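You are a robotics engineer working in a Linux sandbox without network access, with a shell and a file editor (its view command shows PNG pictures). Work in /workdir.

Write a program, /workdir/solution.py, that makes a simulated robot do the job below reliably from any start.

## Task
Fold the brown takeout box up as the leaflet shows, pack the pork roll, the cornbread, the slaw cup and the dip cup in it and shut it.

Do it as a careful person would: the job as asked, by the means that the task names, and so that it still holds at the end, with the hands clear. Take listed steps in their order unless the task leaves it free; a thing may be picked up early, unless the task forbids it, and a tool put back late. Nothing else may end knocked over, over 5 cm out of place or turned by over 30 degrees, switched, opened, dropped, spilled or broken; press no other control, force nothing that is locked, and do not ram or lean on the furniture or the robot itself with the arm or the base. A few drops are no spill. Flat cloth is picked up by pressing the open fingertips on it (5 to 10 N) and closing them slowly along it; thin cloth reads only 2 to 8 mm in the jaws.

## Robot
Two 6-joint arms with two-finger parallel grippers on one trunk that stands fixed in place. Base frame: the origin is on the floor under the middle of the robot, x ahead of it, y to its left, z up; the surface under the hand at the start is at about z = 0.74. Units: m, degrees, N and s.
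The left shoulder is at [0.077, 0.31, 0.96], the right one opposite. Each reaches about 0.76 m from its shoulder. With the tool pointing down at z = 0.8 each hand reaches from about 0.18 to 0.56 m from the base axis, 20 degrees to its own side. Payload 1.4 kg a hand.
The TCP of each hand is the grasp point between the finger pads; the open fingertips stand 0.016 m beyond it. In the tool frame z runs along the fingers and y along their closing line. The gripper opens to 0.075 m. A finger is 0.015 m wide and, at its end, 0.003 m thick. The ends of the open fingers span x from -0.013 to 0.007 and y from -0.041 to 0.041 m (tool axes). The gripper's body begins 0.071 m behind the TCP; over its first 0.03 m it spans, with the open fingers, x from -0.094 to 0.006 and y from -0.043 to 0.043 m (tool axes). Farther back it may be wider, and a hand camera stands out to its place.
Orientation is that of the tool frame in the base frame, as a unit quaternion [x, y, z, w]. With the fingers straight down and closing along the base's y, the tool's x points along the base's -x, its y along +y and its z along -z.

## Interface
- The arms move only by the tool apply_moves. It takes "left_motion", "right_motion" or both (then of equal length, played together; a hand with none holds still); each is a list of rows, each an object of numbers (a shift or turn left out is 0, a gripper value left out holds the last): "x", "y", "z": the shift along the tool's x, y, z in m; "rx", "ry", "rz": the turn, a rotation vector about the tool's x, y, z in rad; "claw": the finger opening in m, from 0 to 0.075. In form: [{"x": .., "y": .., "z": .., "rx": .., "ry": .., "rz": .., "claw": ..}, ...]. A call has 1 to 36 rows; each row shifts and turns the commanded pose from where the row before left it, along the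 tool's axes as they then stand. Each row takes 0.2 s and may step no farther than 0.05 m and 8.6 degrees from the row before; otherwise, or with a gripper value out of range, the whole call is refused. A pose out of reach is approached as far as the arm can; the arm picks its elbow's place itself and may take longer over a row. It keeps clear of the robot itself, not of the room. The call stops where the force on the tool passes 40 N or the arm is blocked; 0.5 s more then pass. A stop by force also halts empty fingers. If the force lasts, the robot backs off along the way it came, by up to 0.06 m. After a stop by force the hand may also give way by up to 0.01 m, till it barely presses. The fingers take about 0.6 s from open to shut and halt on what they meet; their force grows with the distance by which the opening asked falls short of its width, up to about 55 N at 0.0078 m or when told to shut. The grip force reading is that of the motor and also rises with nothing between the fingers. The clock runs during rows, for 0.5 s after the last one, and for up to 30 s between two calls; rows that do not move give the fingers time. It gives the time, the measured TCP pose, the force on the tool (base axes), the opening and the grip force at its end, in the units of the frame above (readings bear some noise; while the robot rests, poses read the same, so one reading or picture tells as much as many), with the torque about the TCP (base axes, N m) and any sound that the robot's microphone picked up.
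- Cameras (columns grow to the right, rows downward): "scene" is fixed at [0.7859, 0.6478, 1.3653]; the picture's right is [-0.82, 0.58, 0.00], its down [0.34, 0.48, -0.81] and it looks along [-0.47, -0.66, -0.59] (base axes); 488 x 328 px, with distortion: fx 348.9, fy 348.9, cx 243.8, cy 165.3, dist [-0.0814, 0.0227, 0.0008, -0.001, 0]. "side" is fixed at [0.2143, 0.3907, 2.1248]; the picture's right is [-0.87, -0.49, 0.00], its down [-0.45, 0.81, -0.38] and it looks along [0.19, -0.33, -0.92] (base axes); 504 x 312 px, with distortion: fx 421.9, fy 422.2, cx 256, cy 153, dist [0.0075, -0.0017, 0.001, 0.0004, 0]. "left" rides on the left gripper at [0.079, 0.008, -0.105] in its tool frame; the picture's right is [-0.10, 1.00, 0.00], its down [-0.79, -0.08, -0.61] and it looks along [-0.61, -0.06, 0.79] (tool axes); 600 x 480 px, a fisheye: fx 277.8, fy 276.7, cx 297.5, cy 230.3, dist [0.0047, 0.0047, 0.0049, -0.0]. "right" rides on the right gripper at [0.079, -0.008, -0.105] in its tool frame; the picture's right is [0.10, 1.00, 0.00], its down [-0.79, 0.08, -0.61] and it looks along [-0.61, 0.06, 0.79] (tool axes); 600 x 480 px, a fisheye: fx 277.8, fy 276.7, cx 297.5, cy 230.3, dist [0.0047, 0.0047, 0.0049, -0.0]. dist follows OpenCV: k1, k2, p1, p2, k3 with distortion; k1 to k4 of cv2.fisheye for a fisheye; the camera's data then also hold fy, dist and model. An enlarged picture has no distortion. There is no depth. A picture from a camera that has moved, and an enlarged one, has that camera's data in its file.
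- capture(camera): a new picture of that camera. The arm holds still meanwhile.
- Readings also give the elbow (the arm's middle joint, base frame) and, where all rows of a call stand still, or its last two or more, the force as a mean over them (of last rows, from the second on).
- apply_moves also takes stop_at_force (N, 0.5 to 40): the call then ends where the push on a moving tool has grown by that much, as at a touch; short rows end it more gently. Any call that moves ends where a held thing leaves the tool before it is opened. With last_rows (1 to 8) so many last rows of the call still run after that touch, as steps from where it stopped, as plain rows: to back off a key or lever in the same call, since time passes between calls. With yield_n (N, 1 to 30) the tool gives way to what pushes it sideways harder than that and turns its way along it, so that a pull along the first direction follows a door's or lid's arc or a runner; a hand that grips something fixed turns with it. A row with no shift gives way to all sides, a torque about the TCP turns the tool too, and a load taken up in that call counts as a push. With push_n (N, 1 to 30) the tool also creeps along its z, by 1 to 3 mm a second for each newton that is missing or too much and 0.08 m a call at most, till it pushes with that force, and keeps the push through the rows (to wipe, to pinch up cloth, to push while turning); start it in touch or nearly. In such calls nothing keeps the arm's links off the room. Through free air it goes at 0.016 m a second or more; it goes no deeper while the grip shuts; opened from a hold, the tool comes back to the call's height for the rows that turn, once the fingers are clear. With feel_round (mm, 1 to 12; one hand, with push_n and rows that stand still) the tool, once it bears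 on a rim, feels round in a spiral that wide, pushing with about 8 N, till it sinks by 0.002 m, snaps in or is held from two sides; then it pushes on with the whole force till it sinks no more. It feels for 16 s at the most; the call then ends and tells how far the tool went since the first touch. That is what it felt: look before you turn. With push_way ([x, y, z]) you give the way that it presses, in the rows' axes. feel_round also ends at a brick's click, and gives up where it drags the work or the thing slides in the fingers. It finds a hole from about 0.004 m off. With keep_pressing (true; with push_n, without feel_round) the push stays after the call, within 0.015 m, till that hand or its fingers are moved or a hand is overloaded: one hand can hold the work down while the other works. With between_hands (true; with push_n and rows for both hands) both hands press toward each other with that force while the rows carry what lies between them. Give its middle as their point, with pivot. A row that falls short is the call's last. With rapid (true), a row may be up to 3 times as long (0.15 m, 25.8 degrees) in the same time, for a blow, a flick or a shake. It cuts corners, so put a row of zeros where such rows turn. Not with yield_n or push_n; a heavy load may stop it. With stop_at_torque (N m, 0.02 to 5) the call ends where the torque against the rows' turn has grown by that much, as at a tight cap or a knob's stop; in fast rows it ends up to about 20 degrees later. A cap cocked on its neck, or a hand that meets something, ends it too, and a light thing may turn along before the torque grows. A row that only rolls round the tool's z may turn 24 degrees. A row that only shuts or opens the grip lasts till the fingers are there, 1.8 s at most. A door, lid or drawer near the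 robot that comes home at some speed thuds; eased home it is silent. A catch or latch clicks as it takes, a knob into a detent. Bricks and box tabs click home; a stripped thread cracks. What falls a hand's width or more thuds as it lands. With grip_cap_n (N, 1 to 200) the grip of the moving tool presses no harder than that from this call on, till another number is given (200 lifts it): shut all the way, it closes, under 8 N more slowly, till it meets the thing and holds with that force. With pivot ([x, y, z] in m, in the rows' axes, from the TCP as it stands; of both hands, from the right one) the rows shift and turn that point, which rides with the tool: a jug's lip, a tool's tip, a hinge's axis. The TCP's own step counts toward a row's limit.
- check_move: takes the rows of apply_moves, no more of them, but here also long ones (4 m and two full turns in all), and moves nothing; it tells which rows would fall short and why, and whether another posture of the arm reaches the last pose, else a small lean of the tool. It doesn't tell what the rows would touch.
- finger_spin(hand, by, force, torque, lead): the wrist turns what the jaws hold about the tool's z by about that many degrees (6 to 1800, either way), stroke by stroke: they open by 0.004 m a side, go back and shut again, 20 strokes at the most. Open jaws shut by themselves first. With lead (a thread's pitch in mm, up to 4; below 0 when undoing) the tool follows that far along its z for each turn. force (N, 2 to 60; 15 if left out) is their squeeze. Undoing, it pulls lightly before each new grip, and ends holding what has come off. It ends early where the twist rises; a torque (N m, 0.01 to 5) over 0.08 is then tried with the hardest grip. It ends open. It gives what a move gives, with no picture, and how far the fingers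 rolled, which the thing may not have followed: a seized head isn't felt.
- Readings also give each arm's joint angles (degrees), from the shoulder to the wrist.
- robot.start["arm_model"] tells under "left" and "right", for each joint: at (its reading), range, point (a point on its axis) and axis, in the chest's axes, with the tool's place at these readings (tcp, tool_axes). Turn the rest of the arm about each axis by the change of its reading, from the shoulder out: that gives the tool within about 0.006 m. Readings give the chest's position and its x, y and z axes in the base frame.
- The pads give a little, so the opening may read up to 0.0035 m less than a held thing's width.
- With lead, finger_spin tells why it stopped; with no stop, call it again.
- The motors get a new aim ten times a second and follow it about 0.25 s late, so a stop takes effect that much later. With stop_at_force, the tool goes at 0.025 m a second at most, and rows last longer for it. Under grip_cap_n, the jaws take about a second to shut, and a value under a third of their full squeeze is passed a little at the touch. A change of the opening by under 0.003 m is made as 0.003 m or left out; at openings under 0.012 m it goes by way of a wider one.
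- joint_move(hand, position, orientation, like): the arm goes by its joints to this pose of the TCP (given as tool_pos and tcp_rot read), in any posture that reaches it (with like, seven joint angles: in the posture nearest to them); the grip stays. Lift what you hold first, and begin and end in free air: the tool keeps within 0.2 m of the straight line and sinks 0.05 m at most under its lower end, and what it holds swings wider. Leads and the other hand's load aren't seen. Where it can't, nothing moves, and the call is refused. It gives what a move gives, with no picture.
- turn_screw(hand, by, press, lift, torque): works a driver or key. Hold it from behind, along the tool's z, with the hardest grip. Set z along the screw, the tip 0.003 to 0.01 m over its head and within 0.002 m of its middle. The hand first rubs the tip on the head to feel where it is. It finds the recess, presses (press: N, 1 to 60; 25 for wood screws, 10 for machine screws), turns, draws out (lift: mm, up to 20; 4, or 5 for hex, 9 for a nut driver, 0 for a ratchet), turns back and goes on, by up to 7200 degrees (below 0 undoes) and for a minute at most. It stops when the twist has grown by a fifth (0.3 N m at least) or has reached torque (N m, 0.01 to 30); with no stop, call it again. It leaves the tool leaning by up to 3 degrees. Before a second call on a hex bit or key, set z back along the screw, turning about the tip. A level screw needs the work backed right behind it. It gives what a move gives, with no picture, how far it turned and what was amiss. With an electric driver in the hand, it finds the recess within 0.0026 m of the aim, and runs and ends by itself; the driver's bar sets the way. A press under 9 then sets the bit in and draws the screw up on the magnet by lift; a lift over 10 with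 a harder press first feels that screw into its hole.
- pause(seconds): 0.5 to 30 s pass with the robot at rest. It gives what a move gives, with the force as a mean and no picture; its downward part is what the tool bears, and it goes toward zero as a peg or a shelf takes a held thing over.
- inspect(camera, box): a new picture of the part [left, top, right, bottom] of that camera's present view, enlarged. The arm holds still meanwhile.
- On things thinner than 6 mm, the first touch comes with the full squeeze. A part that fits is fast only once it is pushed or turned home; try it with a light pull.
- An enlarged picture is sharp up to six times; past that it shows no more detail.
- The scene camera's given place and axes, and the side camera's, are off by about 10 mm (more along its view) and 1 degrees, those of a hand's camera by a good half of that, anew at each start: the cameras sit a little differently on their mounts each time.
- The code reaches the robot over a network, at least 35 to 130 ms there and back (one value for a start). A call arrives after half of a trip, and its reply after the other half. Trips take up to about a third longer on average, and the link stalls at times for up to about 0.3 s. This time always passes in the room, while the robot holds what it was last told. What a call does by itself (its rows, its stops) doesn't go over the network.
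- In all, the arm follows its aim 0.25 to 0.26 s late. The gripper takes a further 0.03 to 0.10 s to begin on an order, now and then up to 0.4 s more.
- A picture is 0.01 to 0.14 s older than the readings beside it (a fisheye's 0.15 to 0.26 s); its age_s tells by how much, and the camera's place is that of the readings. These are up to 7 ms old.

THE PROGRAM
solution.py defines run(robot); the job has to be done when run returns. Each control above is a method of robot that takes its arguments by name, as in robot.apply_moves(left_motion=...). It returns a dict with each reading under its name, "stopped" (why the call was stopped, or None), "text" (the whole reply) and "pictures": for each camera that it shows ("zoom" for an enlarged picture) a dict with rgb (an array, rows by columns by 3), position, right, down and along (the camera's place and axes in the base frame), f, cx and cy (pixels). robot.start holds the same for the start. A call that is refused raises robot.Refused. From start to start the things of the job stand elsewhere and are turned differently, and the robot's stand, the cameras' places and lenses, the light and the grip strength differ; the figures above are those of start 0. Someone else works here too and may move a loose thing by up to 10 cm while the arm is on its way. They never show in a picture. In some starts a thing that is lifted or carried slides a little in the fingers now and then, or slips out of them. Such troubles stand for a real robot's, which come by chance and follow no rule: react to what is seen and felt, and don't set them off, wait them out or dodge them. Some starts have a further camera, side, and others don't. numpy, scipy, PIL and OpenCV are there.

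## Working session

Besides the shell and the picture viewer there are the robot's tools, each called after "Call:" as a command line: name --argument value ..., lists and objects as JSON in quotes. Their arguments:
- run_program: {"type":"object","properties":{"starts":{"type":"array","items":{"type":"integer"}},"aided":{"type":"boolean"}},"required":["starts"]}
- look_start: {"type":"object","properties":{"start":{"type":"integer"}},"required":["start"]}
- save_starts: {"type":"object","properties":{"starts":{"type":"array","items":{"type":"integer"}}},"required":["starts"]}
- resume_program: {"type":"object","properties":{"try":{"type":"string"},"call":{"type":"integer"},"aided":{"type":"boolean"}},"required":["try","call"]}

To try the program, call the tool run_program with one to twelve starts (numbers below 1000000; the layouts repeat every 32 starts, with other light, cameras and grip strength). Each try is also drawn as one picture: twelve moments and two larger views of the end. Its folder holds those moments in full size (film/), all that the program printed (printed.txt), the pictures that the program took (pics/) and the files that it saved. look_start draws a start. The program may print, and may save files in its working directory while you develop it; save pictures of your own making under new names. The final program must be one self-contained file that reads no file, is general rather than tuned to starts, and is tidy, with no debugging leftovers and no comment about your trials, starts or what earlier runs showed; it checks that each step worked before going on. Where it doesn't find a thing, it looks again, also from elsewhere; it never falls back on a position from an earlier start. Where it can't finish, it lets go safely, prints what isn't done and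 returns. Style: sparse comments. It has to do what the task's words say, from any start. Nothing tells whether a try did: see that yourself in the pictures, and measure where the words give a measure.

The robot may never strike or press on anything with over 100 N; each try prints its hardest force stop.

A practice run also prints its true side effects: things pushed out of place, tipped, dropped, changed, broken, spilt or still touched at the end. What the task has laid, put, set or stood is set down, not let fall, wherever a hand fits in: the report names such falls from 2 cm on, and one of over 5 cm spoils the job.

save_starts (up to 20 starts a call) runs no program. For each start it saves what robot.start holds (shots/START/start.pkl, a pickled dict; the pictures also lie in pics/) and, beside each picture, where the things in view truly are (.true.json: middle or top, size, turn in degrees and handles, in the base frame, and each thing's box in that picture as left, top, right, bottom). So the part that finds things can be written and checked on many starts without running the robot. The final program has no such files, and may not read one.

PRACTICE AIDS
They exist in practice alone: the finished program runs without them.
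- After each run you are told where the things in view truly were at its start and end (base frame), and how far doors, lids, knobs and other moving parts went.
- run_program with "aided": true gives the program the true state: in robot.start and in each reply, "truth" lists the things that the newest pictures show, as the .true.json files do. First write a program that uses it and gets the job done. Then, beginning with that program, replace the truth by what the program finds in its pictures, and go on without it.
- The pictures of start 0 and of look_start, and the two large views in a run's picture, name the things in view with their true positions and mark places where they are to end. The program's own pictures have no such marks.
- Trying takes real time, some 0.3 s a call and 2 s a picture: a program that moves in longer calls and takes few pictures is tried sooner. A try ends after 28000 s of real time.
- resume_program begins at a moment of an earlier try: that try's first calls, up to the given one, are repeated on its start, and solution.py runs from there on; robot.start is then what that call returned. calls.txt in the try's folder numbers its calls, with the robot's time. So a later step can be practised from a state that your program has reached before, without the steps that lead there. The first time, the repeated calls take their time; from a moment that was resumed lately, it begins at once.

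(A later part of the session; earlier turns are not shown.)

```bash
cd /workdir && cat src/g_hands.py
```

```text
class Pin:
    """Shut fingers that hold the card down and meet the other hand's push."""

    def __init__(self, arm, tip, R, load):
        arm.path([Point(tip - UP * 0.002, R, rows=2), Point(tip, R, -UP * 4), Point(tip, R, -UP * load)], step=0.02)
        log('   pin', arm.name, (arm.pos - tip) * 1000)  #D
        arm.check(0.015)
        self.arm, self.load, self.anchor, self.counter = arm, load, arm.pos, ZERO

    @property
    def slid(self):
        return (self.arm.pos - self.anchor) * [1, 1, 0]

    def against(self, way):
        self.counter = capped(self.counter - self.slid * 40, 1.5)
        return [Point(*self.arm.goal, capped(self.counter - point.force * [1, 1, 0], 0.45 * self.load) - UP * self.load) for point in way]

    def lift(self):
        tip, R = self.arm.goal[0] + self.slid, self.arm.goal[1]
        self.arm.path([Point(tip, R, -UP * 3), Point(tip + UP * 0.008, R), Point(tip - R[:, 2] * 0.04, R)], step=0.02)


def braced(arm, pin, way, **options):
    """Moves one hand while the other meets its push; tells how far the held card has slid."""
    play({arm: way} | ({pin.arm: pin.against(way)} if pin else {}), step=0.02, **options)
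    if pin and norm(pin.slid) > 0.025:
        raise Failed('the card has slid away')
    return pin.slid if pin else ZERO


def pose_of(touch, R):
    return touch.tips(touch.turn @ R), touch.turn @ R


def withdraw(arm, claw=None, rows=0):
    tip, R = arm.goal
    arm.path([Point(tip, R, claw=claw, rows=rows)] * bool(rows) + [Point(tip - R[:, 2] * 0.05, R)], grip_cap_n=200)


SQUEEZE = {'pork roll': 4.5, 'cornbread': 4, 'slaw cup': 6, 'dip cup': 6}
WEIGHT = {'pork roll': 2, 'cornbread': 0.6, 'slaw cup': 0.8, 'dip cup': 0.5}


class Hands(Cell):
    """The things that the hands can do."""

    def pair_plans(self, box, name, but=()):
        sweeps, spots, load = pair_job(box, name)
        spots = [spot for spot in spots if self.table.inside(spot) > 0.02]
        arms = self.arms[::-1] if name in ('near',) + CHAIN + FRONT_EARS else self.arms
        things = [(middle, R, half - 0.005 * (name == 'back')) for middle, R, half in self.things(but, box)]
        return plan_pair(arms, sweeps, spots, load, things), load

    def enter(self, option, way=None):
        """Brings the hand to just before its first touch."""
        arm, first = option.arm, option.sweep.touches[0]
        tip, R = pose_of(first, option.R)
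        self.travel(arm, option.entry, R, first.width, way)
        self.glance(arm)
        arm.go(tip + first.away * 0.012)
        arm.settle()
        arm.check(0.008)

    def pair(self, name):
        """Holds the card down with one hand and brings the other to the panel."""
        plans, load = self.pair_plans(self.box, name)
        for merit, option, spot, grip in [plan for plan in plans[:6] if plan.merit > 0.15]:
            arm, first = option.arm, option.sweep.touches[0]
            q = arm.other.joints(spot, grip)
            pinning = cloud(arm.other, q, [q, loaded(arm.other.name, q, -UP * load)])
            try:
                self.make_way(arm, pinning)
                ways = self.way_to(arm.other, spot - grip[:, 2] * 0.04, grip), self.way_to(arm, option.entry, first.turn @ option.R, first.width, pinning)
            except Failed:
                log('   no way')  #D
                continue
            log(' pair %.2f' % merit, name, arm.name, 'z', option.R[:, 2] @ self.box.R, 'x', option.R[:, 0] @ self.box.R, 'pin', self.box.b(spot)[:2] * 1000, grip[:, 2] @ self.box.R)  #D
            self.travel(arm.other, None, None, way=ways[0])
            arm.other.go(spot + UP * 0.006)
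            arm.other.settle()
            pin = Pin(arm.other, spot, grip, load)
            self.enter(option, ways[1])
            return arm, pin, option
        raise Failed(f'the hands can\'t get at the {name} panel together')

    def part(self, arm, pin):
        self.watch([arm])
        pin.lift()

    def stroke(self, arm, pin, R, touches):
        """Follows the touches, and pushes harder where the panel lags; tells the poses that it went through."""
        poses, first = [pose_of(touch, R) for touch in touches], touches[0]
        slid = drift = found = ZERO
        if first.thrust:
            tip, axes = poses[0]
            slid = braced(arm, pin, [Point(tip - first.away * 0.004, axes, rows=3), Point(tip, axes, -first.away * first.thrust, rows=3)])
            found = first.away * np.clip((arm.pos - slid - tip) @ first.away, -0.008, 0.008)
            say(arm, first, tip + slid, slid)  #D
        extra = 0.0
        for (tip, axes), touch in zip(poses[1:], touches[1:]):
            for _ in range(4 if touch is touches[-1] else touch.rounds):
                force = touch.force - touch.away * extra
                point = Point(tip + slid + found + drift, axes, force * arm.bearable(tip, axes, force), claw=touch.width, rows=2)
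                slid = braced(arm, pin, [point], grip_cap_n=30)
                say(arm, touch, tip + slid + found, slid)  #D
                error = tip + slid + found - arm.pos
                lag = -error @ touch.away
                drift, extra = np.clip(drift + 0.7 * error, -0.025, 0.025), np.clip(extra + 200 * lag, 0, 6)
                if lag > (0.015 if touch.name in ('lid',) + EARS else 0.03):
                    raise Failed(f'the {touch.name} panel is stuck')
                if -0.008 < lag < 0.0025:
                    break
        return [Point(tip + slid + found, axes) for tip, axes in poses]

    def crease(self, arm, pin, touch, R):
        """Bears on a folded wall till it has sunk far enough to stay upright afterwards."""
        hinge, M = self.box.bent({touch.name: 0}).hinge(touch.name)

        def polar():
            out, along, up = (arm.pos - hinge) @ M
            return 0.044 - np.hypot(out, up), np.degrees(np.arctan2(up, out)), along

        along, sunk, pull, first = polar()[2], 0.0, 0.0, None
        for step in range(11):
            short, _, now = polar()
            pull += 80 * short
            axes = M @ ry(-137 - sunk)
            force = axes[:, 2] * norm(touch.force) * min(1, 0.35 * (step + 1))
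            force = force * arm.bearable(arm.pos, R, force) + axes[:, 0] * np.clip(pull + 200 * short, -4, 5)
            braced(arm, pin, [Point(arm.pos + M[:, 1] * (along - now), R, force, rows=3)])
            first = first or polar()[1]
            sunk = max(0, polar()[1] - first)
            log('   crease short %.1f a %.1f sunk %.1f' % (polar()[0] * 1000, polar()[1], sunk), force @ axes, tstr(touch.name))  #D
            if sunk > 15.5:
                break

    def fold(self, name):
        arm, pin, option = self.pair(name)
        touches = [touch for touch in option.sweep.touches if norm(touch.force) < 8]
        way = self.stroke(arm, pin, option.R, touches)
        if len(touches) < len(option.sweep.touches):
            self.crease(arm, pin, option.sweep.touches[-1], option.R)
        else:
            self.robot.pause(seconds=2)
        log('   held', tstr())  #D
        turned, hinge = outcome(name, self.box), HINGE.get(name, name)
        braced(arm, pin, [point for point, touch in zip(way, touches) if touch.box.angles[hinge] > turned[hinge] - 28][::-1])
        self.box.angles.update(turned)
        tip, R = arm.goal
        braced(arm, pin, [Point(tip - R[:, 2] * 0.05, R)])
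        self.part(arm, pin)
        self.look(list(turned))

    def straighten(self, wall):
        """Stands a wall right up, so that its ear lies low enough for the inner wall to pass over it."""
        merit, _, option = plan_haul(self.arms, [self.box.bent({wall: a}) for a in (self.box.angles[wall], 90, 98)], [wall], self.things())
        if merit > 0.3:
            self.haul(option)
            self.box.angles[wall] = 87
            self.look([wall])

    def lock_front(self):
        """Rolls the inner wall over, squeezes it against the front wall and pushes its tabs into their slots."""
        for wall in [wall for wall in WALLS if self.box.angles[wall] < 88.5]:
            self.straighten(wall)
        checkpoint(self, 'top')  #D
        arm, pin, option = self.pair('top')
        last, R, before = option.sweep.touches[-1], option.R, arm.clicks
        tip = self.stroke(arm, pin, R, option.sweep.touches)[-1].tip + Saddle(self.box, last.along, 0.0085, 0.03, 0.01, 0).tips(R) - last.tips(R)
        widths = 0.027, 0.021, 0.015, 0.009, 0.0
        for pushes in ((18, 15), (18, 8)), ((24, 22), (22, 12), (16, 5)), ((24, 17), (20, 9)):
            for width in widths:
                braced(arm, pin, [Point(tip, R, claw=width, rows=3)], grip_cap_n=40)
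                log('   clamp', arm.width * 1000, arm.squeeze, (arm.pos - tip) @ self.box.R * 1000, tstr(CHAIN))  #D
            if not 0.005 < arm.width < 0.016:
                break
            for force, cap in pushes:
                arm.path([Point(arm.pos, R, -UP * force * arm.bearable(tip, R, -UP * force), claw=0, rows=8)], grip_cap_n=cap)
                log('   push', force, cap, '%.2f' % arm.bearable(tip, R, -UP * force), arm.width * 1000, arm.squeeze, (arm.pos - tip) @ self.box.R * 1000, arm.clicks, tstr())  #D
            tip = np.r_[arm.pos[:2], tip[2]]
            arm.path([Point(arm.pos, R, -UP * 2, rows=2)])
            if arm.clicks >= before + 2:
                break
            arm.path([Point(arm.pos, R, claw=0.015, rows=3), Point(tip, R, rows=2)], grip_cap_n=200)
            widths = 0.0,
        self.box.angles.update(LOCKED)
        arm.path([Point(arm.pos, R, claw=0.045, rows=5), Point(tip + UP * 0.06, R)], grip_cap_n=200)
        self.part(arm, pin)
        self.see_front()
        return arm.clicks - before

    def see_front(self, spread=0.0):
        """Looks at the front wall and its inner wall, whose two creases can't be told apart."""
        angles = self.box.angles
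        angles.update(top=0, inner=angles['top'] + angles['inner'])
        self.look(['front', 'inner'], spread)
        bend = angles['inner']
        angles.update(LOCKED if angles['front'] > 82 and bend > 140 else {'top': bend / 2, 'inner': bend / 2} if angles['front'] > 30 else {})

    def land(self, arm, bite, roll, share):
        high = bite.point(roll, WIDE, 0.02 + bite.length * sind(bite.box.angles[bite.name]))
        self.clear_for(arm, bite.moments())
        self.travel(arm, *high[:2], WIDE)
        self.glance(arm)
        arm.path([bite.point(roll, WIDE, 0.007)])
        arm.settle()
        arm.path([bite.point(roll, WIDE, -0.001, rows=2), bite.point(roll, WIDE, 0, 9, 0, share, rows=2)])
        arm.check(0.012)

    def let_go(self, arm, bite, roll):
        bite.foot = bite.foot + 0.7 * bite.slip(arm, roll)
        way = bite.point(roll, arm.width, 0, 8), bite.point(roll, WIDE, 0, 5, claw=WIDE, rows=3), bite.point(roll * 0.7, WIDE, 0.008), bite.point(0, WIDE, 0.07)
        arm.path(way, grip_cap_n=200)

    def nip(self, arm, bite):
        """Takes the panel between its edge and the crease and rolls it up. The hand bears inward to spare the inner finger's hold."""
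        angle = bite.box.angles[bite.name]
        roll, share, reach = min(2, angle / 8 * (angle > 7) - 2), 0.2 * (angle < 7), bite.length * cosd(angle)
        self.land(arm, bite, roll, 2 * share)
        st('press', bite, arm)  #D
        arm.path([bite.point(roll, reach + bite.behind - 0.001, 0, 12, 1, share, claw=reach + 0.002, rows=5)], grip_cap_n=5)
        st('close', bite, arm)  #D
        bite.foot = bite.foot + 0.7 * bite.slip(arm, roll)
        down = NIP * arm.bearable(*bite.point(bite.top / 3, arm.width, 0, NIP, 0.3 * NIP)[:3])
        inward, edge = 0.3 * down, 0.62 * down + 5
        arm.path([bite.point(roll, arm.width, 0, down, inward, share, rows=2), bite.point(roll, arm.width, 0, down, inward, share, claw=reach - 0.002, rows=2)],
                 grip_cap_n=edge - inward / 2)
        st('load', bite, arm)  #D
        for k, roll in enumerate(np.linspace(5, bite.top, 7)):
            width, cap = arm.width, max(3, edge - roll / 30 - (inward * cosd(roll) + down * sind(roll)) / 2)
            arm.path([bite.point(roll, width - roll / 40000, 0, down, inward, 0, 0.2, claw=reach - 0.0055 + 0.0035 * (k % 2), rows=2)], grip_cap_n=cap)
            st('r%d' % roll, bite, arm)  #D
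            if arm.width < width - 0.005:
                break
        self.let_go(arm, bite, roll)

    def lift(self, name):
        """Nips a flat panel till it stands high enough for a finger to get under it."""
        arms = self.arms
        for attempt in range(7):
            if self.box.angles[name] >= STEPS[name].nip * min(1, 1.3 - 0.07 * attempt):
                return
            merit, arm, bite = plan_bite(arms, self.box, name, self.things())
            if merit < 0.15:
                break
            log(' nip %.2f' % merit, name, arm.name, 'top', bite.top, bite.stance[:, 2], bite.stance[:, 0])  #D
            self.nip(arm, bite)
            self.box.angles[name], arms = max(self.box.angles[name], 10), [arm]
            self.look([name], hands=arms)
        raise Failed(f'the {name} panel stays flat')

    def lift_lid(self):
        """Raises the lid by a wing, so that it stays off the table."""
        arm, pin, option = self.pair('back')
        way = [Point(*pose_of(touch, option.R), touch.box.hinge('lid')[1] @ vec(0.5, 0, 1), rows=2) for touch in option.sweep.touches]
        arm.go(way[0].tip)
        arm.grip(0, 8)
        log('   wing', arm.width * 1000, arm.squeeze)  #D
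        for point in way[1:]:
            braced(arm, pin, [point])
            say(arm, option.sweep.touches[0], point.tip, pin.slid)  #D
        self.robot.pause(seconds=5)
        log('   held', tstr())  #D
        braced(arm, pin, [Point(*point[:2]) for point in way[-2:1:-1] or way[:1]])
        withdraw(arm, 0.03, 3)
        self.box.angles.update(back=18, lid=1)
        self.part(arm, pin)
        self.look(['back'])

    def shut(self):
        merit, arm, how = plan_shut(self.arms, self.box, self.things())
        if merit < 0.15:
            raise Failed('the hands can\'t get at the lid together')
        (press, tuck, stop), other = how, arm.other
        log(' shut %.2f' % merit, arm.name, press.R[:, 2] @ self.box.R, (tuck.sweep.touches[0].turn @ tuck.R)[:, 2] @ self.box.R, stop.R[:, 2] @ self.box.R)  #D
        self.make_way(other, press.balls)
        self.enter(press)
        self.stroke(arm, None, press.R, press.sweep.touches)
        self.box.angles.update(back=90, lid=67)
        self.enter(tuck)
        first, caged, *touches = tuck.sweep.touches
        other.go(*pose_of(caged, tuck.R))
        other.settle(1)
        arm.path([Point(arm.pos + first.away * 0.015, press.R), Point(arm.pos + first.away * 0.02 - press.R[:, 2] * 0.03, press.R)])
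        log('   caged', tstr())  #D
        self.box.angles.update(back=86, lid=71)
        foot = stop.sweep.touches[0]
        tip = foot.tips(stop.R) - foot.away * 0.001
        self.travel(arm, stop.entry, stop.R)
        for point, times in (tip + foot.away * 0.011 + UP * 0.004, 2), (tip + UP * 0.003, 1):
            arm.go(point)
            arm.settle(times)
        pin, drift = Pin(arm, tip, stop.R, 8), ZERO
        for touch in touches:
            tip, R = pose_of(touch, tuck.R)
            for _ in range(4):
                slid = braced(other, pin, [Point(tip + drift, R, touch.force, claw=touch.width, rows=2)])
                say(other, touch, tip, slid)  #D
                error = tip - other.pos
                drift = np.clip(drift + 0.7 * error, -0.025, 0.025)
                if error @ touch.inward < 0.002 and abs(error @ touch.away) < 0.003:
                    break
        self.robot.pause(seconds=5)
        other.path([Point(other.pos + UP * z, R, rows=2) for z in (0.004, 0.012, 0.03, 0.06)])
        self.box.angles.update(back=89, lid=92, flap=86)
        self.part(other, pin)
        self.watch()
        self.robot.pause(seconds=8)
        self.look(['back', 'lid'])

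    def drag(self, arm, spot, stance, goal):
        """Slides the flat card with the open fingers pressed on it."""
        R = self.box.R @ stance
        tip, end = (box.w(spot) + UP * lowest(R) for box in (self.box, goal))
        self.clear_for(arm, [(point, R, -UP * DRAG) for point in (tip, (tip + end) / 2, end)])
        self.travel(arm, tip + UP * 0.05, R, WIDE)
        self.glance(arm)
        arm.go(tip + UP * 0.006)
        arm.settle()
        arm.path([Point(tip - UP * 0.002, R, rows=2), Point(tip, R, -UP * DRAG, rows=2)])
        arm.check(0.015)
        start, end, pull = arm.pos, end + capped((end - tip) * 0.15, 0.012), unit(end - tip) * DRAG * 0.4
        arm.path([Point(tip, R, pull - UP * DRAG), Point(end, R, pull - UP * DRAG)], step=0.015)
        arm.path([Point(end, R, pull - UP * DRAG + capped((end - arm.pos) * [150, 150, 0], 2), rows=2)])
        log('   left', (end - arm.pos) * 1000, tstr())  #D
        self.box.set(*(self.box.c + (arm.pos - start) * 0.87)[:2], self.box.yaw)
        tip = np.r_[arm.pos[:2], tip[2]]
        arm.path([Point(tip, R, -UP * DRAG, rows=2), Point(tip, R, -UP * 2), Point(tip + UP * 0.01, R), Point(tip + UP * 0.05, R)], step=0.02)

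    def haul(self, option):
        """Pulls the box along by a wall."""
        arm, touches = option.arm, option.sweep.touches
        self.make_way(arm.other, option.balls)
        self.enter(option)
        arm.go(touches[0].P)
        arm.grip(0, 20)
        log('   wall', touches[0].name, arm.width * 1000, arm.squeeze, tstr())  #D
        if arm.width < 0.018:
            arm.path([Point(touch.P, touch.turn @ option.R, -UP * 0.5) for touch in touches[1:]], step=0.02, turn=5)
            arm.settle(3)
            self.box.set(*(touches[-1].box.c + arm.pos - touches[-1].P)[:2], touches[-1].box.yaw)
            log('   left', (arm.pos - touches[-1].P) * 1000, tstr())  #D
        arm.bias, arm.goal = np.zeros(6), (arm.pos, arm.goal[1])
        withdraw(arm, 0.025, 3)

    def hover(self, name, goals):
        """Brings the open hand over the food as its camera shows it; tells how to carry it from there."""
        for _ in range(4):
            food = self.foods[name]
            merit, arm, how = plan_carry(self.arms, food, goals, self.box, self.things([name]))
            if not arm:
                break
            tip, R, goal, turn = how
            log(' carry %.2f' % merit, name, arm.name, tip * 1000, R[:, 2], goal.pose * [1000, 1000, 1], '%.0f' % turn)  #D
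            self.clear_for(arm, [(at.w(tip) + UP * z, at.R @ R, ZERO) for at in stations(food, goal, turn)[::2] for z in (0, HIGH)])
            self.travel(arm, food.w(tip) + UP * 0.065, food.R @ R, food.wide)
            arm.go(food.w(tip) + UP * 0.045)
            arm.settle()
            found = self.spot(name, [self.shot(arm.name)], food.c, 0.03)
            if not found:
                self.find_foods([name], food.c, 0.14)
                continue
            period = food.turns()[1]
            change = 0 if food.round else (found.yaw - food.yaw + period / 2) % period - period / 2
            self.foods[name] = Food(name, *found.c[:2], food.yaw + change)
            log('   seen', (found.c - food.c) * 1000, '%.1f' % change)  #D
            if norm(found.c - food.c) < 0.008 and abs(change) < 8:
                return arm, tip, R, goal, turn - change
        raise Failed(f'the hands can\'t get at the {name}')

    def set_down(self, arm, food, tip, R):
        """Lowers the held food onto that place and leaves it there."""
        end = food.w(tip)
        arm.go(end + UP * 0.006, food.R @ R, step=0.02)
        arm.settle(1)
        arm.go(end - UP * 0.003, step=0.005)
        log('   down', arm.width * 1000, (arm.pos - end) * 1000, fstr(food.name))  #D
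        arm.burden = ZERO
        arm.path([Point(end, food.R @ R, claw=min(food.wide, max(food.loose, arm.width + 0.009)), rows=4)], grip_cap_n=200)
        arm.go(end + UP * HIGH, step=0.02)

    def carry(self, name, goals):
        """Takes the food to one of the goals; tells where it was set down."""
        arm, tip, R, goal, turn = self.hover(name, goals)
        food = self.foods[name]
        stops, goal = stations(food, goal, turn), Food(name, *goal.c[:2], food.yaw + turn, goal.floor)
        way = [Point(at.w(tip) + UP * z, at.R @ R) for at, z in zip(stops, heights(arm, stops, tip, R, self.box, self.things([name])))]
        arm.go(food.w(tip) + UP * 0.03, food.R @ R)
        arm.go(food.w(tip), step=0.015)
        arm.settle(1)
        arm.check(0.008)
        arm.path([Point(*arm.goal, claw=0, rows=4)], grip_cap_n=SQUEEZE[name])
        width, arm.burden = arm.width, UP * WEIGHT[name]
        log('   shut', arm.width * 1000, arm.squeeze, (arm.pos - food.w(tip)) * 1000, fstr(name))  #D
        try:
            for leg in way[:1], way[1:]:
                if not max(0.6 * food.size[1], width - 0.008) < arm.width < food.size[1] + 0.012:
                    raise Failed(f'the {name} is not in the hand')
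                arm.path(leg, slips=0)
                log('   leg', arm.width * 1000, arm.squeeze, (arm.pos - arm.goal[0]) * 1000, fstr(name))  #D
            arm.settle()
            if arm.width < width - 0.008:
                raise Failed(f'the {name} has slipped from the hand')
        except Failed:
            arm.take_stock()
            if arm.width > 0.6 * food.size[1]:
                arm.path(way[np.argmin([apart(arm.goal, point) for point in way])::-1])
                self.set_down(arm, food, tip, R)
            self.foods[name] = stops[np.argmin([apart(arm.goal, point) for point in way])]
            raise
        if goal.floor > TABLE:
            self.glance(arm)
        self.set_down(arm, goal, tip, R)
        self.foods[name] = goal
        return arm
```

```bash
cd /workdir && cat src/d_arm.py src/f_cell.py
```

```text
# Joint offsets, the shoulder's shift and turn, the camera's shift and turn, the fingertip's shift, and the joints' sag.
CAL_SIGMA = np.r_[1, 1.5, 2, 4, 3, 3, [0.012] * 3, [0.008] * 3, 0.008, 0.008, 0.012, [0.02] * 3, 0.002, 0.001, 0.002, 1.5, 1.5, 3, 3]
LAG = 0.085
FRICTION = vec(0.28, 0.62, 0.46, 0.35, 0.35, 0.43)
SHORTFALL = re.compile(r'(left|right) hand out of reach.*?\(row (\d+):.*?short by ([\d.]+) m')
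SOUNDS = re.compile(r'heard: (.*)')


class Arm:
    """Poses are the fingertip's place and the tool's axes: raw as read, cmd as commanded, goal as truly wanted."""

    def __init__(self, robot, name):
        self.robot, self.name, self.other = robot, name, None
        self.cal, self.bias, self.going = np.zeros(len(CAL_SIGMA)), np.zeros(6), np.zeros(6)
        self.shift = self.burden = ZERO
        self.read(robot.start)
        self.cmd = self.goal = self.raw
        self.claw, self.adrift, self.moving, self.watched, self.clicks = WIDE, False, False, None, 0
        p, R = told_pose(robot.start['pictures'][name])
        self.mount = self.raw[1].T @ (p - self.raw[0]), self.raw[1].T @ R

    def read(self, reply):
        if self.name + '_tool_pos' in reply:
            R = Rot.from_quat(reply[self.name + '_tcp_rot']).as_matrix()
            self.raw = np.array(reply[self.name + '_tool_pos']) + R @ TIP, R
            self.width, self.squeeze = reply[self.name + '_gripper_width'], reply[self.name + '_finger_force']
            self.reply = reply

    def offsets(self, q, cal):
        """How far the joints truly stand from their readings."""
        pts, R = links(self.name, q)
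        mass, out = pts[4] - R @ vec(0.04, 0, 0.13), hor(q[..., 0])
        levers = [((mass - p) * way).sum(-1) for p, way in zip(pts, (out, out, out, np.cross(UP, out)))]
        return cal[:6] + np.stack([0 * levers[0], *levers, 0 * levers[0]], -1) * np.r_[0, cal[21:25], 0] / 0.3

    def mounted(self, points, cal):
        s = shoulder(self.name)
        return (points - s) @ expm(cal[9:12]).T + s + cal[6:9] + self.shift

    def pose(self, q, cal=None):
        cal = self.cal if cal is None else cal
        p, R = fk(self.name, q + self.offsets(q, cal))
        return self.mounted(p + R @ cal[18:21], cal), expm(cal[9:12]) @ R

    def body(self, q, width=0.0, shape=body):
        centres, radii = shape(self.name, q + self.offsets(q, self.cal), width)
        return np.float32(self.mounted(centres, self.cal)), radii

    def solve(self, tip, R):
        """Joint readings that put the fingertip there, and the degrees left to the nearest limit."""
        cal, B, s = self.cal, expm(self.cal[9:12]), shoulder(self.name)
        q, reach = ik(self.name, (tip - cal[6:9] - self.shift - s) @ B + s - B.T @ R @ cal[18:21], B.T @ R)
        q = q - self.offsets(q - cal[:6], cal)
        return q, np.minimum(slack(q), reach * 600)

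    def joints(self, tip, R):
        return self.solve(tip, R)[0]

    def lens(self, cal):
        p, R = self.mount
        return p + R @ cal[12:15] - cal[18:21], R @ expm(cal[15:18])

    def camera(self, q, cal=None):
        cal = self.cal if cal is None else cal
        (p, R), (eye, axes) = self.pose(q, cal), self.lens(cal)
        return p + R @ eye, R @ axes

    def tip_pixel(self, picture, y, cal, back=0.0):
        eye, axes = self.lens(cal)
        return project(picture, (vec(0.0055, y, -back) - eye) @ axes)

    @property
    def q(self):
        return ik(self.name, *self.raw)[0]

    @property
    def pos(self):
        return self.pose(self.q)[0]

    def target(self, tip, R, force=ZERO, torque=ZERO, going=0):
        """What to command so that the soft joints get there and push with this force."""
        q = self.joints(tip, R)
        twist = jacobian(self.name, q).T @ np.r_[force + self.burden, torque]
        return fk(self.name, q + self.bias + going * FRICTION + np.degrees(twist / GAINS))

    def bearable(self, tip, R, force):
        """The share of this force under which the tool still counts as following."""
        return min(1.0, LAG / max(norm(self.target(tip, R, force)[0] - self.target(tip, R)[0]), 1e-6))

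    def targets(self, way):
        q, found = self.joints(*self.goal), []
        for point in way:
            q, before = self.joints(point.tip, point.R), q
            self.going = np.clip(self.going + wrap(q - before) / 0.25, -1, 1)
            found.append(self.target(*point[:4], self.going))
        self.goal = way[-1][:2]
        return [self.cmd] + found

    def path(self, way, **options):
        play({self: way}, **options)

    def go(self, tip, R=None, **options):
        self.path([Point(tip, self.goal[1] if R is None else R)], **options)

    def grip(self, claw, cap):
        self.path([Point(*self.goal, claw=claw, rows=2)], grip_cap_n=cap)

    def check(self, within):
        if norm(self.pos - self.goal[0]) > within:
            raise Failed(f'something is in the way of the {self.name} hand')

    def settle(self, times=2):
        for _ in range(times):
            p, R = self.pose(self.q)
            if norm(self.goal[0] - p) < 0.0015 and norm(logm(self.goal[1] @ R.T)) < 0.015:
                break
            error = wrap(self.joints(*self.goal) - self.q)
            back = (error * self.going < 0) & (np.abs(error) > 0.1)
            self.bias = np.clip(self.bias + 0.9 * error * ~back, -2, 2)
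            self.going = np.where(back, np.sign(error), self.going)
            self.go(*self.goal)

    def calm(self):
        """Waits till both arms are at rest, since their cameras' pictures come late."""
        for _ in range(4):
            if self.moving or self.other.moving:
                reply = self.robot.pause(seconds=0.5)
                for arm in self, self.other:
                    before = arm.raw
                    arm.read(reply)
                    arm.moving = apart(before, arm.raw) > 0.003

    def take_stock(self):
        self.goal = self.pose(self.q)

    def resync(self):
        """In free air, makes the commanded pose known again after a call that ended early."""
        p, R = self.cmd = self.raw
        try:
            self.read(self.robot.joint_move(hand=self.name, position=list(p - R @ TIP), orientation=list(Rot.from_matrix(R).as_quat()),
                                            like=list(self.reply[self.name + '_joint angles'])))
            self.adrift = False
        except self.robot.Refused:
            pass
        self.take_stock()


Point = namedtuple('Point', 'tip R force torque claw rows', defaults=(ZERO, ZERO, None, 1))


def blend(a, b, share):
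    return a[0] + (b[0] - a[0]) * share, a[1] @ expm(logm(a[1].T @ b[1]) * share)


def row(a, b):
    return np.r_[a[1].T @ (b[0] - a[0] - (b[1] - a[1]) @ TIP), logm(a[1].T @ b[1])]


def apart(a, b):
    return norm(row(a, b) * [1, 1, 1, 0.12, 0.12, 0.12])


def send(poses, claws, options):
    """Commands the poses row by row; tells why that was stopped, if it was."""
    arms = list(poses)
    for first in range(0, len(claws[arms[0]]), 36):
        rows = range(first, min(first + 36, len(claws[arms[0]])))
        motions = {arm.name + '_motion': [dict(zip(('x', 'y', 'z', 'rx', 'ry', 'rz'), row(*poses[arm][i:i + 2]).tolist()), **claws[arm][i]) for i in rows]
                   for arm in arms}
        reply = arms[0].robot.apply_moves(**motions, **options)
        short = {name: (first + int(number), float(by)) for name, number, by in SHORTFALL.findall(reply['text'])}
        last = min([number for number, _ in short.values()] + [rows.stop])
        arms[0].clicks += ''.join(SOUNDS.findall(reply['text'])[:1]).count('click')
        for arm in arms[0], arms[0].other:
            arm.read(reply)
        for arm in arms:
            a, b = poses[arm][last - 1:last + 1]
            arm.cmd, arm.moving, arm.watched = arm.raw if reply['stopped'] else b, True, None
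            if arm.name in short and not reply['stopped']:
                arm.cmd = blend(a, b, max(0, 1 - short[arm.name][1] / (norm(b[0] - a[0]) + 1e-6)))
            arm.adrift |= bool(reply['stopped']) or arm.name in short
        if reply['stopped'] or short:
            return reply['stopped']
    return None


def play(ways, step=0.03, turn=7.5, slips=3, **options):
    """Takes one or both hands through their points at the same moments. It goes on so many times after card has slipped from the fingers."""
    arms = list(ways)
    targets = {arm: arm.targets(ways[arm]) for arm in arms}
    poses, claws = {arm: [arm.cmd] for arm in arms}, {arm: [] for arm in arms}
    for k in range(len(ways[arms[0]])):
        legs = [row(*targets[arm][k:k + 2]) for arm in arms]
        count = int(max(max(norm(leg[:3]) / step + 1, np.degrees(norm(leg[3:])) / turn + 1, ways[arm][k].rows) for leg, arm in zip(legs, arms)))
        for arm in arms:
            claw = ways[arm][k].claw
            arm.claw = arm.claw if claw is None else float(np.clip(claw, 0, WIDE))
            poses[arm] += [blend(*targets[arm][k:k + 2], (i + 1) / count) for i in range(count)]
            claws[arm] += [{} if claw is None else {'claw': arm.claw}] + [{}] * (count - 1)
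    stopped = send(poses, claws, options)
    if stopped and slips and 'left the tool' in stopped:
        k = np.argmin([apart(arms[0].pose(arms[0].q), point) for point in ways[arms[0]]])
        play({arm: way[k:] for arm, way in ways.items()}, step, turn, slips - 1, **options)
    elif stopped or max(apart(arm.cmd, poses[arm][-1]) for arm in arms) > 0.025:
        raise Failed(f'the {arms[0].name} arm was held up ({stopped or "out of reach"})')


def calibrate(arms, box, views, tips, pictures):
    """Fits each arm's errors, and the blank's pose, to the cameras' places over the blank and to the fingertips' pixels."""
    start, count = box.pose, len(CAL_SIGMA)

    def residuals(x):
        box.set(*(start + x[:3] * [0.02, 0.02, 3]))
        out = [x]
        for i, arm in enumerate(arms):
            cal, tip = x[3 + i * count:3 + (i + 1) * count] * CAL_SIGMA, -arm.mount[0] @ arm.mount[1]
            q, eyes, axes = (np.array(part) for part in zip(*views[arm]))
            p, R = arm.camera(q, cal)
            out += [(p + R @ tip - box.w(eyes + axes @ tip)).ravel() / 0.0008, logm(R @ np.swapaxes(box.R @ axes, 1, 2)).ravel() / 0.004]
            out += [(arm.tip_pixel(pictures[arm.name], y, cal) - uv) / 0.3 for y, *uv in tips[arm]]
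        return np.concatenate(out)

    x = least_squares(residuals, np.zeros(3 + count * len(arms)), max_nfev=6).x
    x = least_squares(residuals, x, loss='soft_l1', f_scale=2, max_nfev=10).x
    for i, arm in enumerate(arms):
        arm.cal = x[3 + i * count:3 + (i + 1) * count] * CAL_SIGMA
    return np.median(np.abs(residuals(x)[len(x):]))


# How unsure the places of a fixed camera and of a hand's camera are, in metres and radians.
ROUGH, FINE = ((0.012, 0.02), (0.012, 0.07)), ((0.0005, 0.001), (0.002, 0.006))
REACHES = 0.04, 0.025, 0.015, 0.008, 0.004, 0.002


class Cell:
    """What is known of the things on the table, and the moves and pictures by which it is learnt."""

    def __init__(self, robot):
        self.robot, self.lenses = robot, robot.start['pictures']
        self.arms = Arm(robot, 'right'), Arm(robot, 'left')
        self.arms[0].other, self.arms[1].other = self.arms[::-1]
        self.gains = {name: balance(picture) for name, picture in self.lenses.items()}
        self.fixed = {name: told_pose(picture) for name, picture in self.lenses.items() if name not in SIDE}
        self.box, self.leaflet, self.table = Box(0.4, 0, 180), None, None
        self.foods, self.packed, self.focus = {}, {}, vec(0, 0.05, 0.02)

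    def contents(self, box):
        return [Food(name, *box.w(x, y, 0)[:2], box.yaw + turn, TABLE + CARD) for name, (x, y, turn) in self.packed.items()]

    def things(self, but=(), box=None):
        """The slabs that the arms must keep off; till all is surveyed, they are taken generously."""
        slabs = self.leaflet.slabs() if self.leaflet else []
        if not self.table:
            return [(middle, R, half + 0.025) for middle, R, half in slabs] + [(vec(0.5, 0, TABLE), np.eye(3), vec(1, 1, 0.045))]
        return slabs + [slab for food in [*self.foods.values(), *self.contents(box or self.box)] if food.name not in but for slab in food.slabs()]

    def balls(self, arm):
        return cloud(arm, arm.q, ik(arm.name, *arm.cmd)[0], arm.claw)

    def way_to(self, arm, tip, R, claw=0.0, other=None):
        way = route(arm, arm.q, arm.joints(tip, R), self.box, self.things(), other or self.balls(arm.other), max(claw, arm.claw))
        return np.r_[[arm.q], way]

    def travel(self, arm, tip, R, claw=0.0, way=None):
        if arm.adrift:
            arm.resync()
        arm.shift, arm.bias, arm.burden = ZERO, np.zeros(6), ZERO
        arm.take_stock()
        way = self.way_to(arm, tip, R, claw) if way is None else way
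        arm.path([Point(*pose, claw=claw) for pose in thin(arm, way)], step=0.048, turn=8.4, grip_cap_n=200)

    def rest(self, arm, target, others=()):
        other = [np.concatenate(part) for part in zip(bulk(*self.balls(arm.other)), *others)]
        q = plan_rest(arm, self.lenses[arm.name], target, self.box, self.things(), [eye for eye, _ in self.fixed.values()], other)
        self.travel(arm, *arm.pose(q), arm.claw)
        arm.watched = target

    def watch(self, arms=None, target=None):
        target = self.box.w(self.focus) if target is None else target
        for arm in arms or sorted(self.arms, key=lambda a: -a.pos[2]):
            if arm.watched is None or norm(arm.watched - target) > 0.1:
                self.rest(arm, target)

    def make_way(self, arm, balls):
        if ball_gap(*self.balls(arm), *balls) < 0.06:
            self.rest(arm, self.box.w(self.focus), [bulk(*balls)])

    def clear_for(self, arm, poses):
        """Gets the other arm out of the way of this one's points."""
        q = np.array([arm.joints(*point[:2]) for point in poses])
        self.make_way(arm.other, cloud(arm, q, [loaded(arm.name, a, point[2]) for a, point in zip(q, poses)], WIDE))

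    def shot(self, name, doubts=FINE, zoom=None, picture=None):
        """A new picture; of a fixed camera, the part that shows the given points."""
        self.arms[0].calm()
        arm = {arm.name: arm for arm in self.arms}.get(name)
        eye, R = arm.camera(arm.q) if arm else self.fixed[name]
        if zoom is not None and not arm:
            uv, size = project(self.lenses[name], (zoom - eye) @ R), np.array(self.lenses[name]['rgb'].shape[1::-1])
            part = np.r_[np.clip(uv.min(0) - 10, 0, size - 60), np.clip(uv.max(0) + 10, 60, size)]
            picture = self.robot.inspect(camera=name, box=part.astype(int).tolist())['pictures']['zoom']
        picture = picture or self.robot.capture(camera=name)['pictures'][name]
        balls = [np.concatenate(part) for part in zip(*(a.body(a.q, a.width, screen) for a in self.arms))]
        return Shot(picture, (eye, R), doubts[bool(arm)], self.gains[name], balls, TRUNK)

    def shots(self, P, hands=None):
        return [self.shot(name, zoom=P) for name in [*self.fixed, *(arm.name for arm in hands or self.arms)]]

    def around(self, margin):
        return np.concatenate([self.box.rim() + way * margin for way in (UP, *hor(vec(0, 90, 180, 270)))])

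    def find_things(self):
        """Finds the blank and the leaflet roughly, from other places if need be."""
        shots = [self.shot(name, ROUGH, picture=picture) for name, picture in self.lenses.items()]
        for y, turn in ((0.42, 20), (0.22, 0), (0.32, 45), (None, None)):
            box = find_blank(shots)
            self.leaflet = find_leaflet(shots) if box else None
            if self.leaflet:
                self.box = box
                return
            for arm in self.arms if y else ():
                self.travel(arm, vec(0.27, y * SIDE[arm.name], 1.0), rz(-turn * SIDE[arm.name]) @ frame(lean(0, 15), hor(180)), WIDE)
            shots = [self.shot(name, ROUGH) for name in self.lenses]
        raise Failed('the blank and its leaflet are not to be seen')

    def fingertips(self, arm, pictures):
        """The pixels of the open fingers' tips on which several pictures agree."""
        tips = []
        for y in vec(-1, 1) * (arm.width / 2 + 0.0013):
            guess, lower = (arm.tip_pixel(pictures[0], y, arm.cal, back) for back in (0, 0.01))
            found = [find_fingertip(picture, self.gains[arm.name], guess, guess - lower) for picture in pictures]
            found = np.reshape([uv for uv in found if uv is not None], (-1, 2))
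            log('   tips', arm.name, guess, (found - guess).T)  #D
            found = found[(norm(found - found[:, None]) < 1.5).sum(1) > max(1, len(found) / 2)]
            tips += [(y, *np.median(found, 0))] if len(found) else []
        return tips

    def calibrate(self):
        """Learns each arm's errors from its camera's views of the blank."""
        views, pictures, tips = ({arm: [] for arm in self.arms} for _ in range(3))
        for count in (8, 4, 4):
            for arm in [arm for arm in self.arms if len(views[arm]) < 6 or not tips[arm]]:
                tour = plan_views(arm, self.lenses[arm.name], self.box, self.things(), count)
                self.make_way(arm.other, cloud(arm, tour, tour, WIDE))
                for q in tour:
                    self.travel(arm, *arm.pose(q), WIDE)
                    shot = self.shot(arm.name, ROUGH)
                    pictures[arm].append(shot.lens)
                    if refine(self.box, [shot], REACHES, ZERO)[0] >= 45:
                        views[arm].append((arm.q, self.box.b(shot.eye), self.box.R.T @ shot.R))
            if min(map(len, views.values())) >= 4:
                calibrate(self.arms, self.box, views, tips, self.lenses)
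                tips = {arm: self.fingertips(arm, pictures[arm]) for arm in self.arms}
                note('views', views={a.name: views[a] for a in views}, tips={a.name: tips[a] for a in tips}, box=self.box.pose)  #D
                misfit = calibrate(self.arms, self.box, views, tips, self.lenses)
                log('   misfit %.2f' % misfit, [len(v) for v in views.values()], self.box.pose * [1000, 1000, 1], *[a.cal / CAL_SIGMA for a in self.arms])  #D
                if misfit < 2 and all(len(views[arm]) >= 6 and tips[arm] for arm in self.arms):
                    return
        raise Failed('the hands\' cameras have seen too little of the blank')

    def survey(self):
        """Brings the cameras and the arms into one frame and finds all things in it."""
        self.find_things()
        self.calibrate()
        self.watch()
        for name in self.fixed:
            shot = self.shot(name, ROUGH, self.around(0.04))
            count = refine(self.box, [shot], REACHES, ZERO)[0]
            log('   fixed', name, count, (shot.eye - self.fixed[name][0]) * 1000, np.degrees(logm(shot.R @ self.fixed[name][1].T)))  #D
            self.fixed[name] = (shot.eye, shot.R) if count > 50 else None
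        self.fixed = {name: pose for name, pose in self.fixed.items() if pose}
        shots = [self.shot(name) for name in [*self.fixed, *SIDE]]
        locate(self.leaflet, shots, (0.03, 0.03, 5), (0.02, 0.012, 0.008), 1000)
        table = find_table(shots[:len(self.fixed)] or shots, self.box)
        self.find_foods(Food.KINDS, self.box.w(0, -0.36, 0), 0.36)
        table.bear(np.concatenate([self.box.w(PANELS['base'][3]), [self.leaflet.c]] + [food.balls()[0] for food in self.foods.values()]))
        self.table = table

    def spot(self, name, shots, near, spread, floor=TABLE):
        """Looks for one food in the pictures."""
        others = [slab for food in [*self.foods.values(), *self.contents(self.box)] if food.name != name for slab in food.slabs()]
        others += self.leaflet.slabs() + (self.box.shape() if name == 'pork roll' and floor == TABLE else [])
        found = find_food(name, [shot.without(others) for shot in shots], near, spread, self.box.slabs(), floor)
        note('food', name=name, shots=shots, near=near, spread=spread, others=others, floor=floor, found=found, box=self.box, leaflet=self.leaflet)  #D
        found = judge_food(self, name, found, near, spread, floor)  #D
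        return found

    def find_foods(self, names, near, spread):
        """Finds the foods on the table round that place, else further off."""
        names = sorted(names, key=lambda name: name == 'pork roll')
        for shift, wider in ((ZERO, 0), (vec(0, 0.15, 0), 0.1), (vec(0.1, -0.15, 0), 0.2), (vec(-0.1, 0, 0), 0.3)):
            self.watch(target=near + shift)
            shots = self.shots(near + hor(np.arange(0, 360, 45)) * (spread + wider))
            for name in list(names):
                self.foods.pop(name, None)
                found = self.spot(name, shots, near, spread + wider)
                if found:
                    self.foods[name] = found
                    names.remove(name)
            if not names:
                return
        raise Failed(f'the {names[0]} is not to be seen')

    def look(self, turned=(), spread=0.0, hands=None):
        """Fits the box to new pictures: its pose within the spread, and the hinges that may have turned far."""
        if not hands:
            self.watch()
        shots = [shot.without(self.things()) for shot in self.shots(self.around(spread + 0.02), hands)]
        note('look', shots=shots, box=self.box, turned=turned, spread=spread, things=self.things(), still=bool(hands))  #D
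        seen = any(fit_box(self.box, shots, turned, within, () if hands else WALLS + ('front', 'inner', 'back', 'lid') + TUCKS) for within in (spread, 0.13))
        seen = judge(self, seen)  #D
        if not seen:
            raise Failed('the box is not to be made out')

    def glance(self, arm):
        """Checks from close by that the box is where it was, and takes up the arm's small error."""
        shot = self.shot(arm.name).without(self.things())
        note('glance', shots=[shot], box=self.box, things=self.things(), arm=arm.name, tip=arm.pos)  #D
        tip, box = (arm.pos - shot.eye) @ shot.R, self.box.bent({})
        count = refine(box, [shot], (0.008, 0.004, 0.002), ZERO, {name: 2 for name in NAMES if box.angles[name]})[0]
        share, seen = outline_share(box, [shot])
        log('   glance', arm.name, count, '%.2f' % share, seen, (shot.eye + shot.R @ tip - arm.pos) * 1000)  #D
        if seen > 40 and share < 0.3:
            raise Failed('the box has moved')
        if count > 30:
            arm.shift = arm.shift + capped(shot.eye + shot.R @ tip - arm.pos, 0.005)
```

```bash
cd /workdir && cat dbg/dbg.py && cat build.py && cat lg.sh && wc -l mock.py
```

```text
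import pickle, time, sys, traceback, resource
np.set_printoptions(suppress=True, linewidth=220, precision=1)
LOG = None
TAP = None
def log(*a):
    global LOG
    LOG = LOG or open('log.txt', 'w')
    print(re.sub(r' +', ' ', ' '.join(str(x) for x in a)).replace('[ ', '['), file=LOG, flush=True)
LONG = {'back wall': 'back', 'right back ear': 'near back ear', 'right side': 'near', 'left back ear': 'far back ear', 'lid': 'lid', 'left side': 'far', 'right lid wing': 'near wing', 'front wall': 'front',
        'left lid wing': 'far wing', 'right front ear': 'near front ear', 'wall top': 'top', 'inner wall': 'inner', 'left front ear': 'far front ear', 'lid flap': 'flap'}
def abbr(n): return ''.join(w[0] for w in n.split()) if ' ' in n else n
class Tap:
    def __init__(s, robot, n=0):
        s.r, s.start, s.Refused, s.n, s.t = robot, robot.start, robot.Refused, n, 0
        s.now, s.known, s.off, s.last = {}, {}, None, robot.start
        s.take(robot.start, True)
        for p in s.start.get('pictures', {}).values(): p['call'] = 0
    def take(s, r, moved):
        if moved: s.now = {}
        for t in r.get('truth') or []:
            if t['name'] == 'brown takeout box': s.now['box'] = (*t['centre'][:2], t['yaw'], t['tilt'])
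            elif 'now' in t: s.now[LONG[t['name'][18:]]] = t['now']
            elif t['name'] in Food.KINDS: s.now[t['name']] = (*t['centre'], t['yaw'], t['tilt'])
        s.known.update(s.now)
    def __getattr__(s, name):
        def call(**kw):
            try: r = getattr(s.r, name)(**kw)
            except s.Refused as e:
                log('REFUSED', name, e); raise
            s.n += 1; s.last = r; s.t = r.get('t', s.t)
            s.take(r, name not in ('capture', 'inspect'))
            for p in (r.get('pictures') or {}).values(): p['call'] = s.n
            if name not in ('capture', 'inspect'):
                x = ' | '.join(l for l in r['text'].split('\n') if not l.startswith(('t:', 'left_', 'right_', 'left joints', 'right joints', 'chest', 'stops so far', 'truth')))[:330]
                if r.get('stopped') or 'heard' in x or 'out of reach' in x or name == 'joint_move': log('  !!', s.n, name, x)
            return r
        return call
def tstr(name=None):
    o = TAP.now; b = o.get('box')
    out = f"<{b[0]*1000:.0f} {b[1]*1000:.0f} {b[2] % 360:.0f}{' t%d' % b[3] if b[3] else ''}> " if b else ''
    keys = [k for k in NAMES if k in o and (k in name if isinstance(name, (list, tuple)) else k == name if name else abs(o[k]) > 1.6)]
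    return out + ' '.join(f'{abbr(k)}={o[k]:.0f}' for k in keys)
def fstr(name):
    f = TAP.now.get(name)
    return '<%.0f %.0f %.0f %.0f t%.0f>' % (f[0] * 1000, f[1] * 1000, f[2] * 1000, f[3], f[4]) if f else '<?>'
def say(arm, t, tip, slid):
    names = CHAIN if t.name == 'inner' else ['back', 'lid'] if t.name == 'lid' else ['back', 'lid', 'flap'] if isinstance(t, Cage) else [t.name]
    rel = {'near': ['near front ear'], 'far': ['far front ear']}.get(t.name, [t.name.split()[0]] if 'ear' in t.name.split() else ['back', 'lid'] if 'wing' in t.name else list(WALLS + FRONT_EARS) if t.name == 'inner' else [])
    if SAY: SAY(arm, t)
    log('    ', TAP.n, abbr(t.name), ' '.join('%.0f' % t.box.angles[n] for n in names), 'err', np.round((arm.pos - tip) @ t.box.R * 1000).astype(int), 'pin', np.round((slid @ t.box.R * 1000)[:2]).astype(int), tstr(list(names) + rel))
def st(tag, p, a):
    c, Q = a.pose(a.q); w = a.width; s = np.sign(Q[:, 1] @ p.M[:, 0]); d = Q[:, 1] * s * (w / 2 + 0.001)
    O = p.box.bent({p.name: 0}).hinge(p.name)[0]; c = c + Q[:, 0] * p.corner
    f = lambda v: '(%.1f %.1f)' % tuple(((v - O) @ p.M * 1000)[::2])
    log('    ', TAP.n, tag, 'A', f(c - d), 'B', f(c + d), 'phi %.1f' % np.degrees(np.arcsin(unit(d)[2])), 'w %.1f' % (w * 1e3), 'sq', a.squeeze, tstr(CHAIN if p.name == 'inner' else p.name))
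class Pk(pickle.Pickler):
    def persistent_id(s, o):
        if isinstance(o, type) and globals().get(o.__name__) is o and o.__module__ == Box.__module__: return o.__name__
        if o is TAP and o is not None: return 'TAP'
class Un(pickle.Unpickler):
    def persistent_load(s, k): return globals()[k]
NOTES = None
def note(kind, **data):
    global NOTES
    NOTES = NOTES or open('notes.pkl', 'wb')
    if 'shots' in data: data['shots'] = [(*s.args, {k: v for k, v in s.lens.items() if k != 'rgb'}) for s in data['shots']]
    Pk(NOTES).dump(dict(data, kind=kind, call=TAP.n, truth=dict(TAP.now), known=dict(TAP.known), off=TAP.off)); NOTES.flush()
OVERRIDE = True
def true_pose():
    b = TAP.now.get('box')
    return None if b is None or TAP.off is None else vec(*b[:3]) + TAP.off
def judge(cell, seen):
    box, p = cell.box, true_pose()
    if p is None:
        log('  LOOK', TAP.n, seen, box.pose * [1000, 1000, 1], ' '.join('%s=%.0f' % (abbr(k), v) for k, v in box.angles.items() if v)); return seen
    e = box.pose - p; e[2] = wrap(e[2])
    bad = norm(e[:2]) > 0.008 or abs(e[2]) > 2.5 or not seen
    true = dict(TAP.now)
    if 'top' in true and 'inner' in true: true['inner'] += true['top'] - box.angles['top']
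    else: true.pop('inner', None)
    true.pop('top', None)
    wrong = [k for k in NAMES if k in true and abs(true[k] - box.angles[k]) > (8 if k != 'inner' or true[k] < 120 else 30)]
    log('  LOOK', TAP.n, seen, 'err', e * [1000, 1000, 1], ' '.join('%s=%.0f/%s' % (abbr(k), v, '%.0f' % true[k] if k in true else '?') for k, v in box.angles.items() if v or abs(true.get(k, 0)) > 2), 'WRONG' * bool(bad or wrong), wrong or '')
    if OVERRIDE:
        if bad: box.set(*p)
        box.angles.update({k: true[k] for k in wrong})
        return True
    return seen
def judge_food(cell, name, found, near, spread, floor):
    f = TAP.now.get(name)
    if TAP.off is None and 'box' in TAP.known:
        TAP.off = cell.box.pose - TAP.known['box'][:3]; TAP.off[2] = wrap(TAP.off[2]); log('  off', TAP.off * [1000, 1000, 1])
    if f is None:
        log('  FOOD', TAP.n, name, found and found.pose * [1000, 1000, 1], found and '%.2f %.0f' % found.fit); return found
    true = Food(name, *(vec(*f[:2]) + TAP.off[:2]), f[3], floor)
    there = (np.abs(true.c - near)[:2] < spread).all()
    e = None
    if found:
        e = found.pose - true.pose; per = true.turns()[1]; e[2] = 0 if true.round else (e[2] + per / 2) % per - per / 2
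    bad = there != bool(found) and (not found or norm(e[:2]) > 0.015) or found and (norm(e[:2]) > 0.015 or abs(e[2]) > 10)
    log('  FOOD', TAP.n, name, 'err', None if e is None else e * [1000, 1000, 1], found and '%.2f %.0f' % found.fit, 'WRONG' * bool(bad), '' if there else 'not there')
    return (true if there else None) if bad and OVERRIDE else found
class Halt(Exception): pass
HALT = lambda job, step: False
def checkpoint(job, step):
    log('== %s (try %d) call %d t %.0f cpu %.0f' % (step, job.tries[step] + 1, TAP.n, TAP.t, time.process_time()), job.box.pose * [1000, 1000, 1])
    with open('ck_%d.pkl' % TAP.n, 'wb') as f:
        pics = job.lenses; job.lenses = {k: dict(p, rgb=np.broadcast_to(np.uint8(0), p['rgb'].shape).shape) for k, p in pics.items()}
        Pk(f).dump((job, TAP.n, TAP.off, TAP.known, RANDOM.bit_generator.state)); job.lenses = pics
    if HALT(job, step): raise Halt()
def load_job(path):
    job, TAP.n, TAP.off, TAP.known, RANDOM.bit_generator.state = Un(open(path, 'rb')).load()
    for step in STEPS: job.tries.setdefault(step, 0); job.shunned.setdefault(step, [])
    job.lenses = {k: dict(p, rgb=np.zeros(p['rgb'], np.uint8)) for k, p in job.lenses.items()}
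    return job
RESUME = SAY = None
VARY = lambda down, inward, edge: (inward, edge)
EXTRA = None
_print = print
def print(*a, **k):
    if 'file' not in k: log('PRINT', *a)
    _print(*a, **k)
def run(robot):
    global TAP
    TAP = Tap(robot)
    global RESUME
    if isinstance(RESUME, dict): RESUME = next((p for t, p in RESUME.items() if abs(t - robot.start['t']) < 1.01), None)
    job = load_job(RESUME) if RESUME else Job(TAP)
    try:
        try:
            if not RESUME: job.survey()
            EXTRA(job) if EXTRA else job.work()
        except (Failed, robot.Refused) as reason:
            print(f'Stopped: {reason}. Not done: {", ".join(job.left())}.')
            job.free_hands()
    except Halt: pass
    except Exception: log(traceback.format_exc())
    log('END call', TAP.n, 't', TAP.t, 'cpu %.0f' % time.process_time(), 'mem', resource.getrusage(0).ru_maxrss // 1024, ' '.join('%s=%.0f' % (abbr(k), TAP.known[k]) for k in NAMES if k in TAP.known))
#!/usr/bin/env python3
# build.py dev [tail text from stdin] | final
import sys, glob, re
src = ''.join(open(f).read() for f in sorted(glob.glob('/workdir/src/?_*.py')))
def dev(tail=''): return src + open('/workdir/dbg/dbg.py').read() + tail
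def final(): return ''.join(l for l in src.splitlines(True) if not l.rstrip().endswith('#D'))
if __name__ == '__main__':
    text = final() if sys.argv[1] == 'final' else dev(' '.join(sys.argv[2:]).replace('\\n', '\n') + '\n')
    compile(text, 'solution.py', 'exec')
    open('/workdir/solution.py', 'w').write(text); print(len(text.splitlines()), 'lines')
#!/bin/bash
# lg.sh run start : log without the bulky lines
grep -vE '^ (tips|misfit|fixed|table|blank|\[)' runs/$1_start$2/log.txt | cut -c1-${3:-200}
63 mock.py
```

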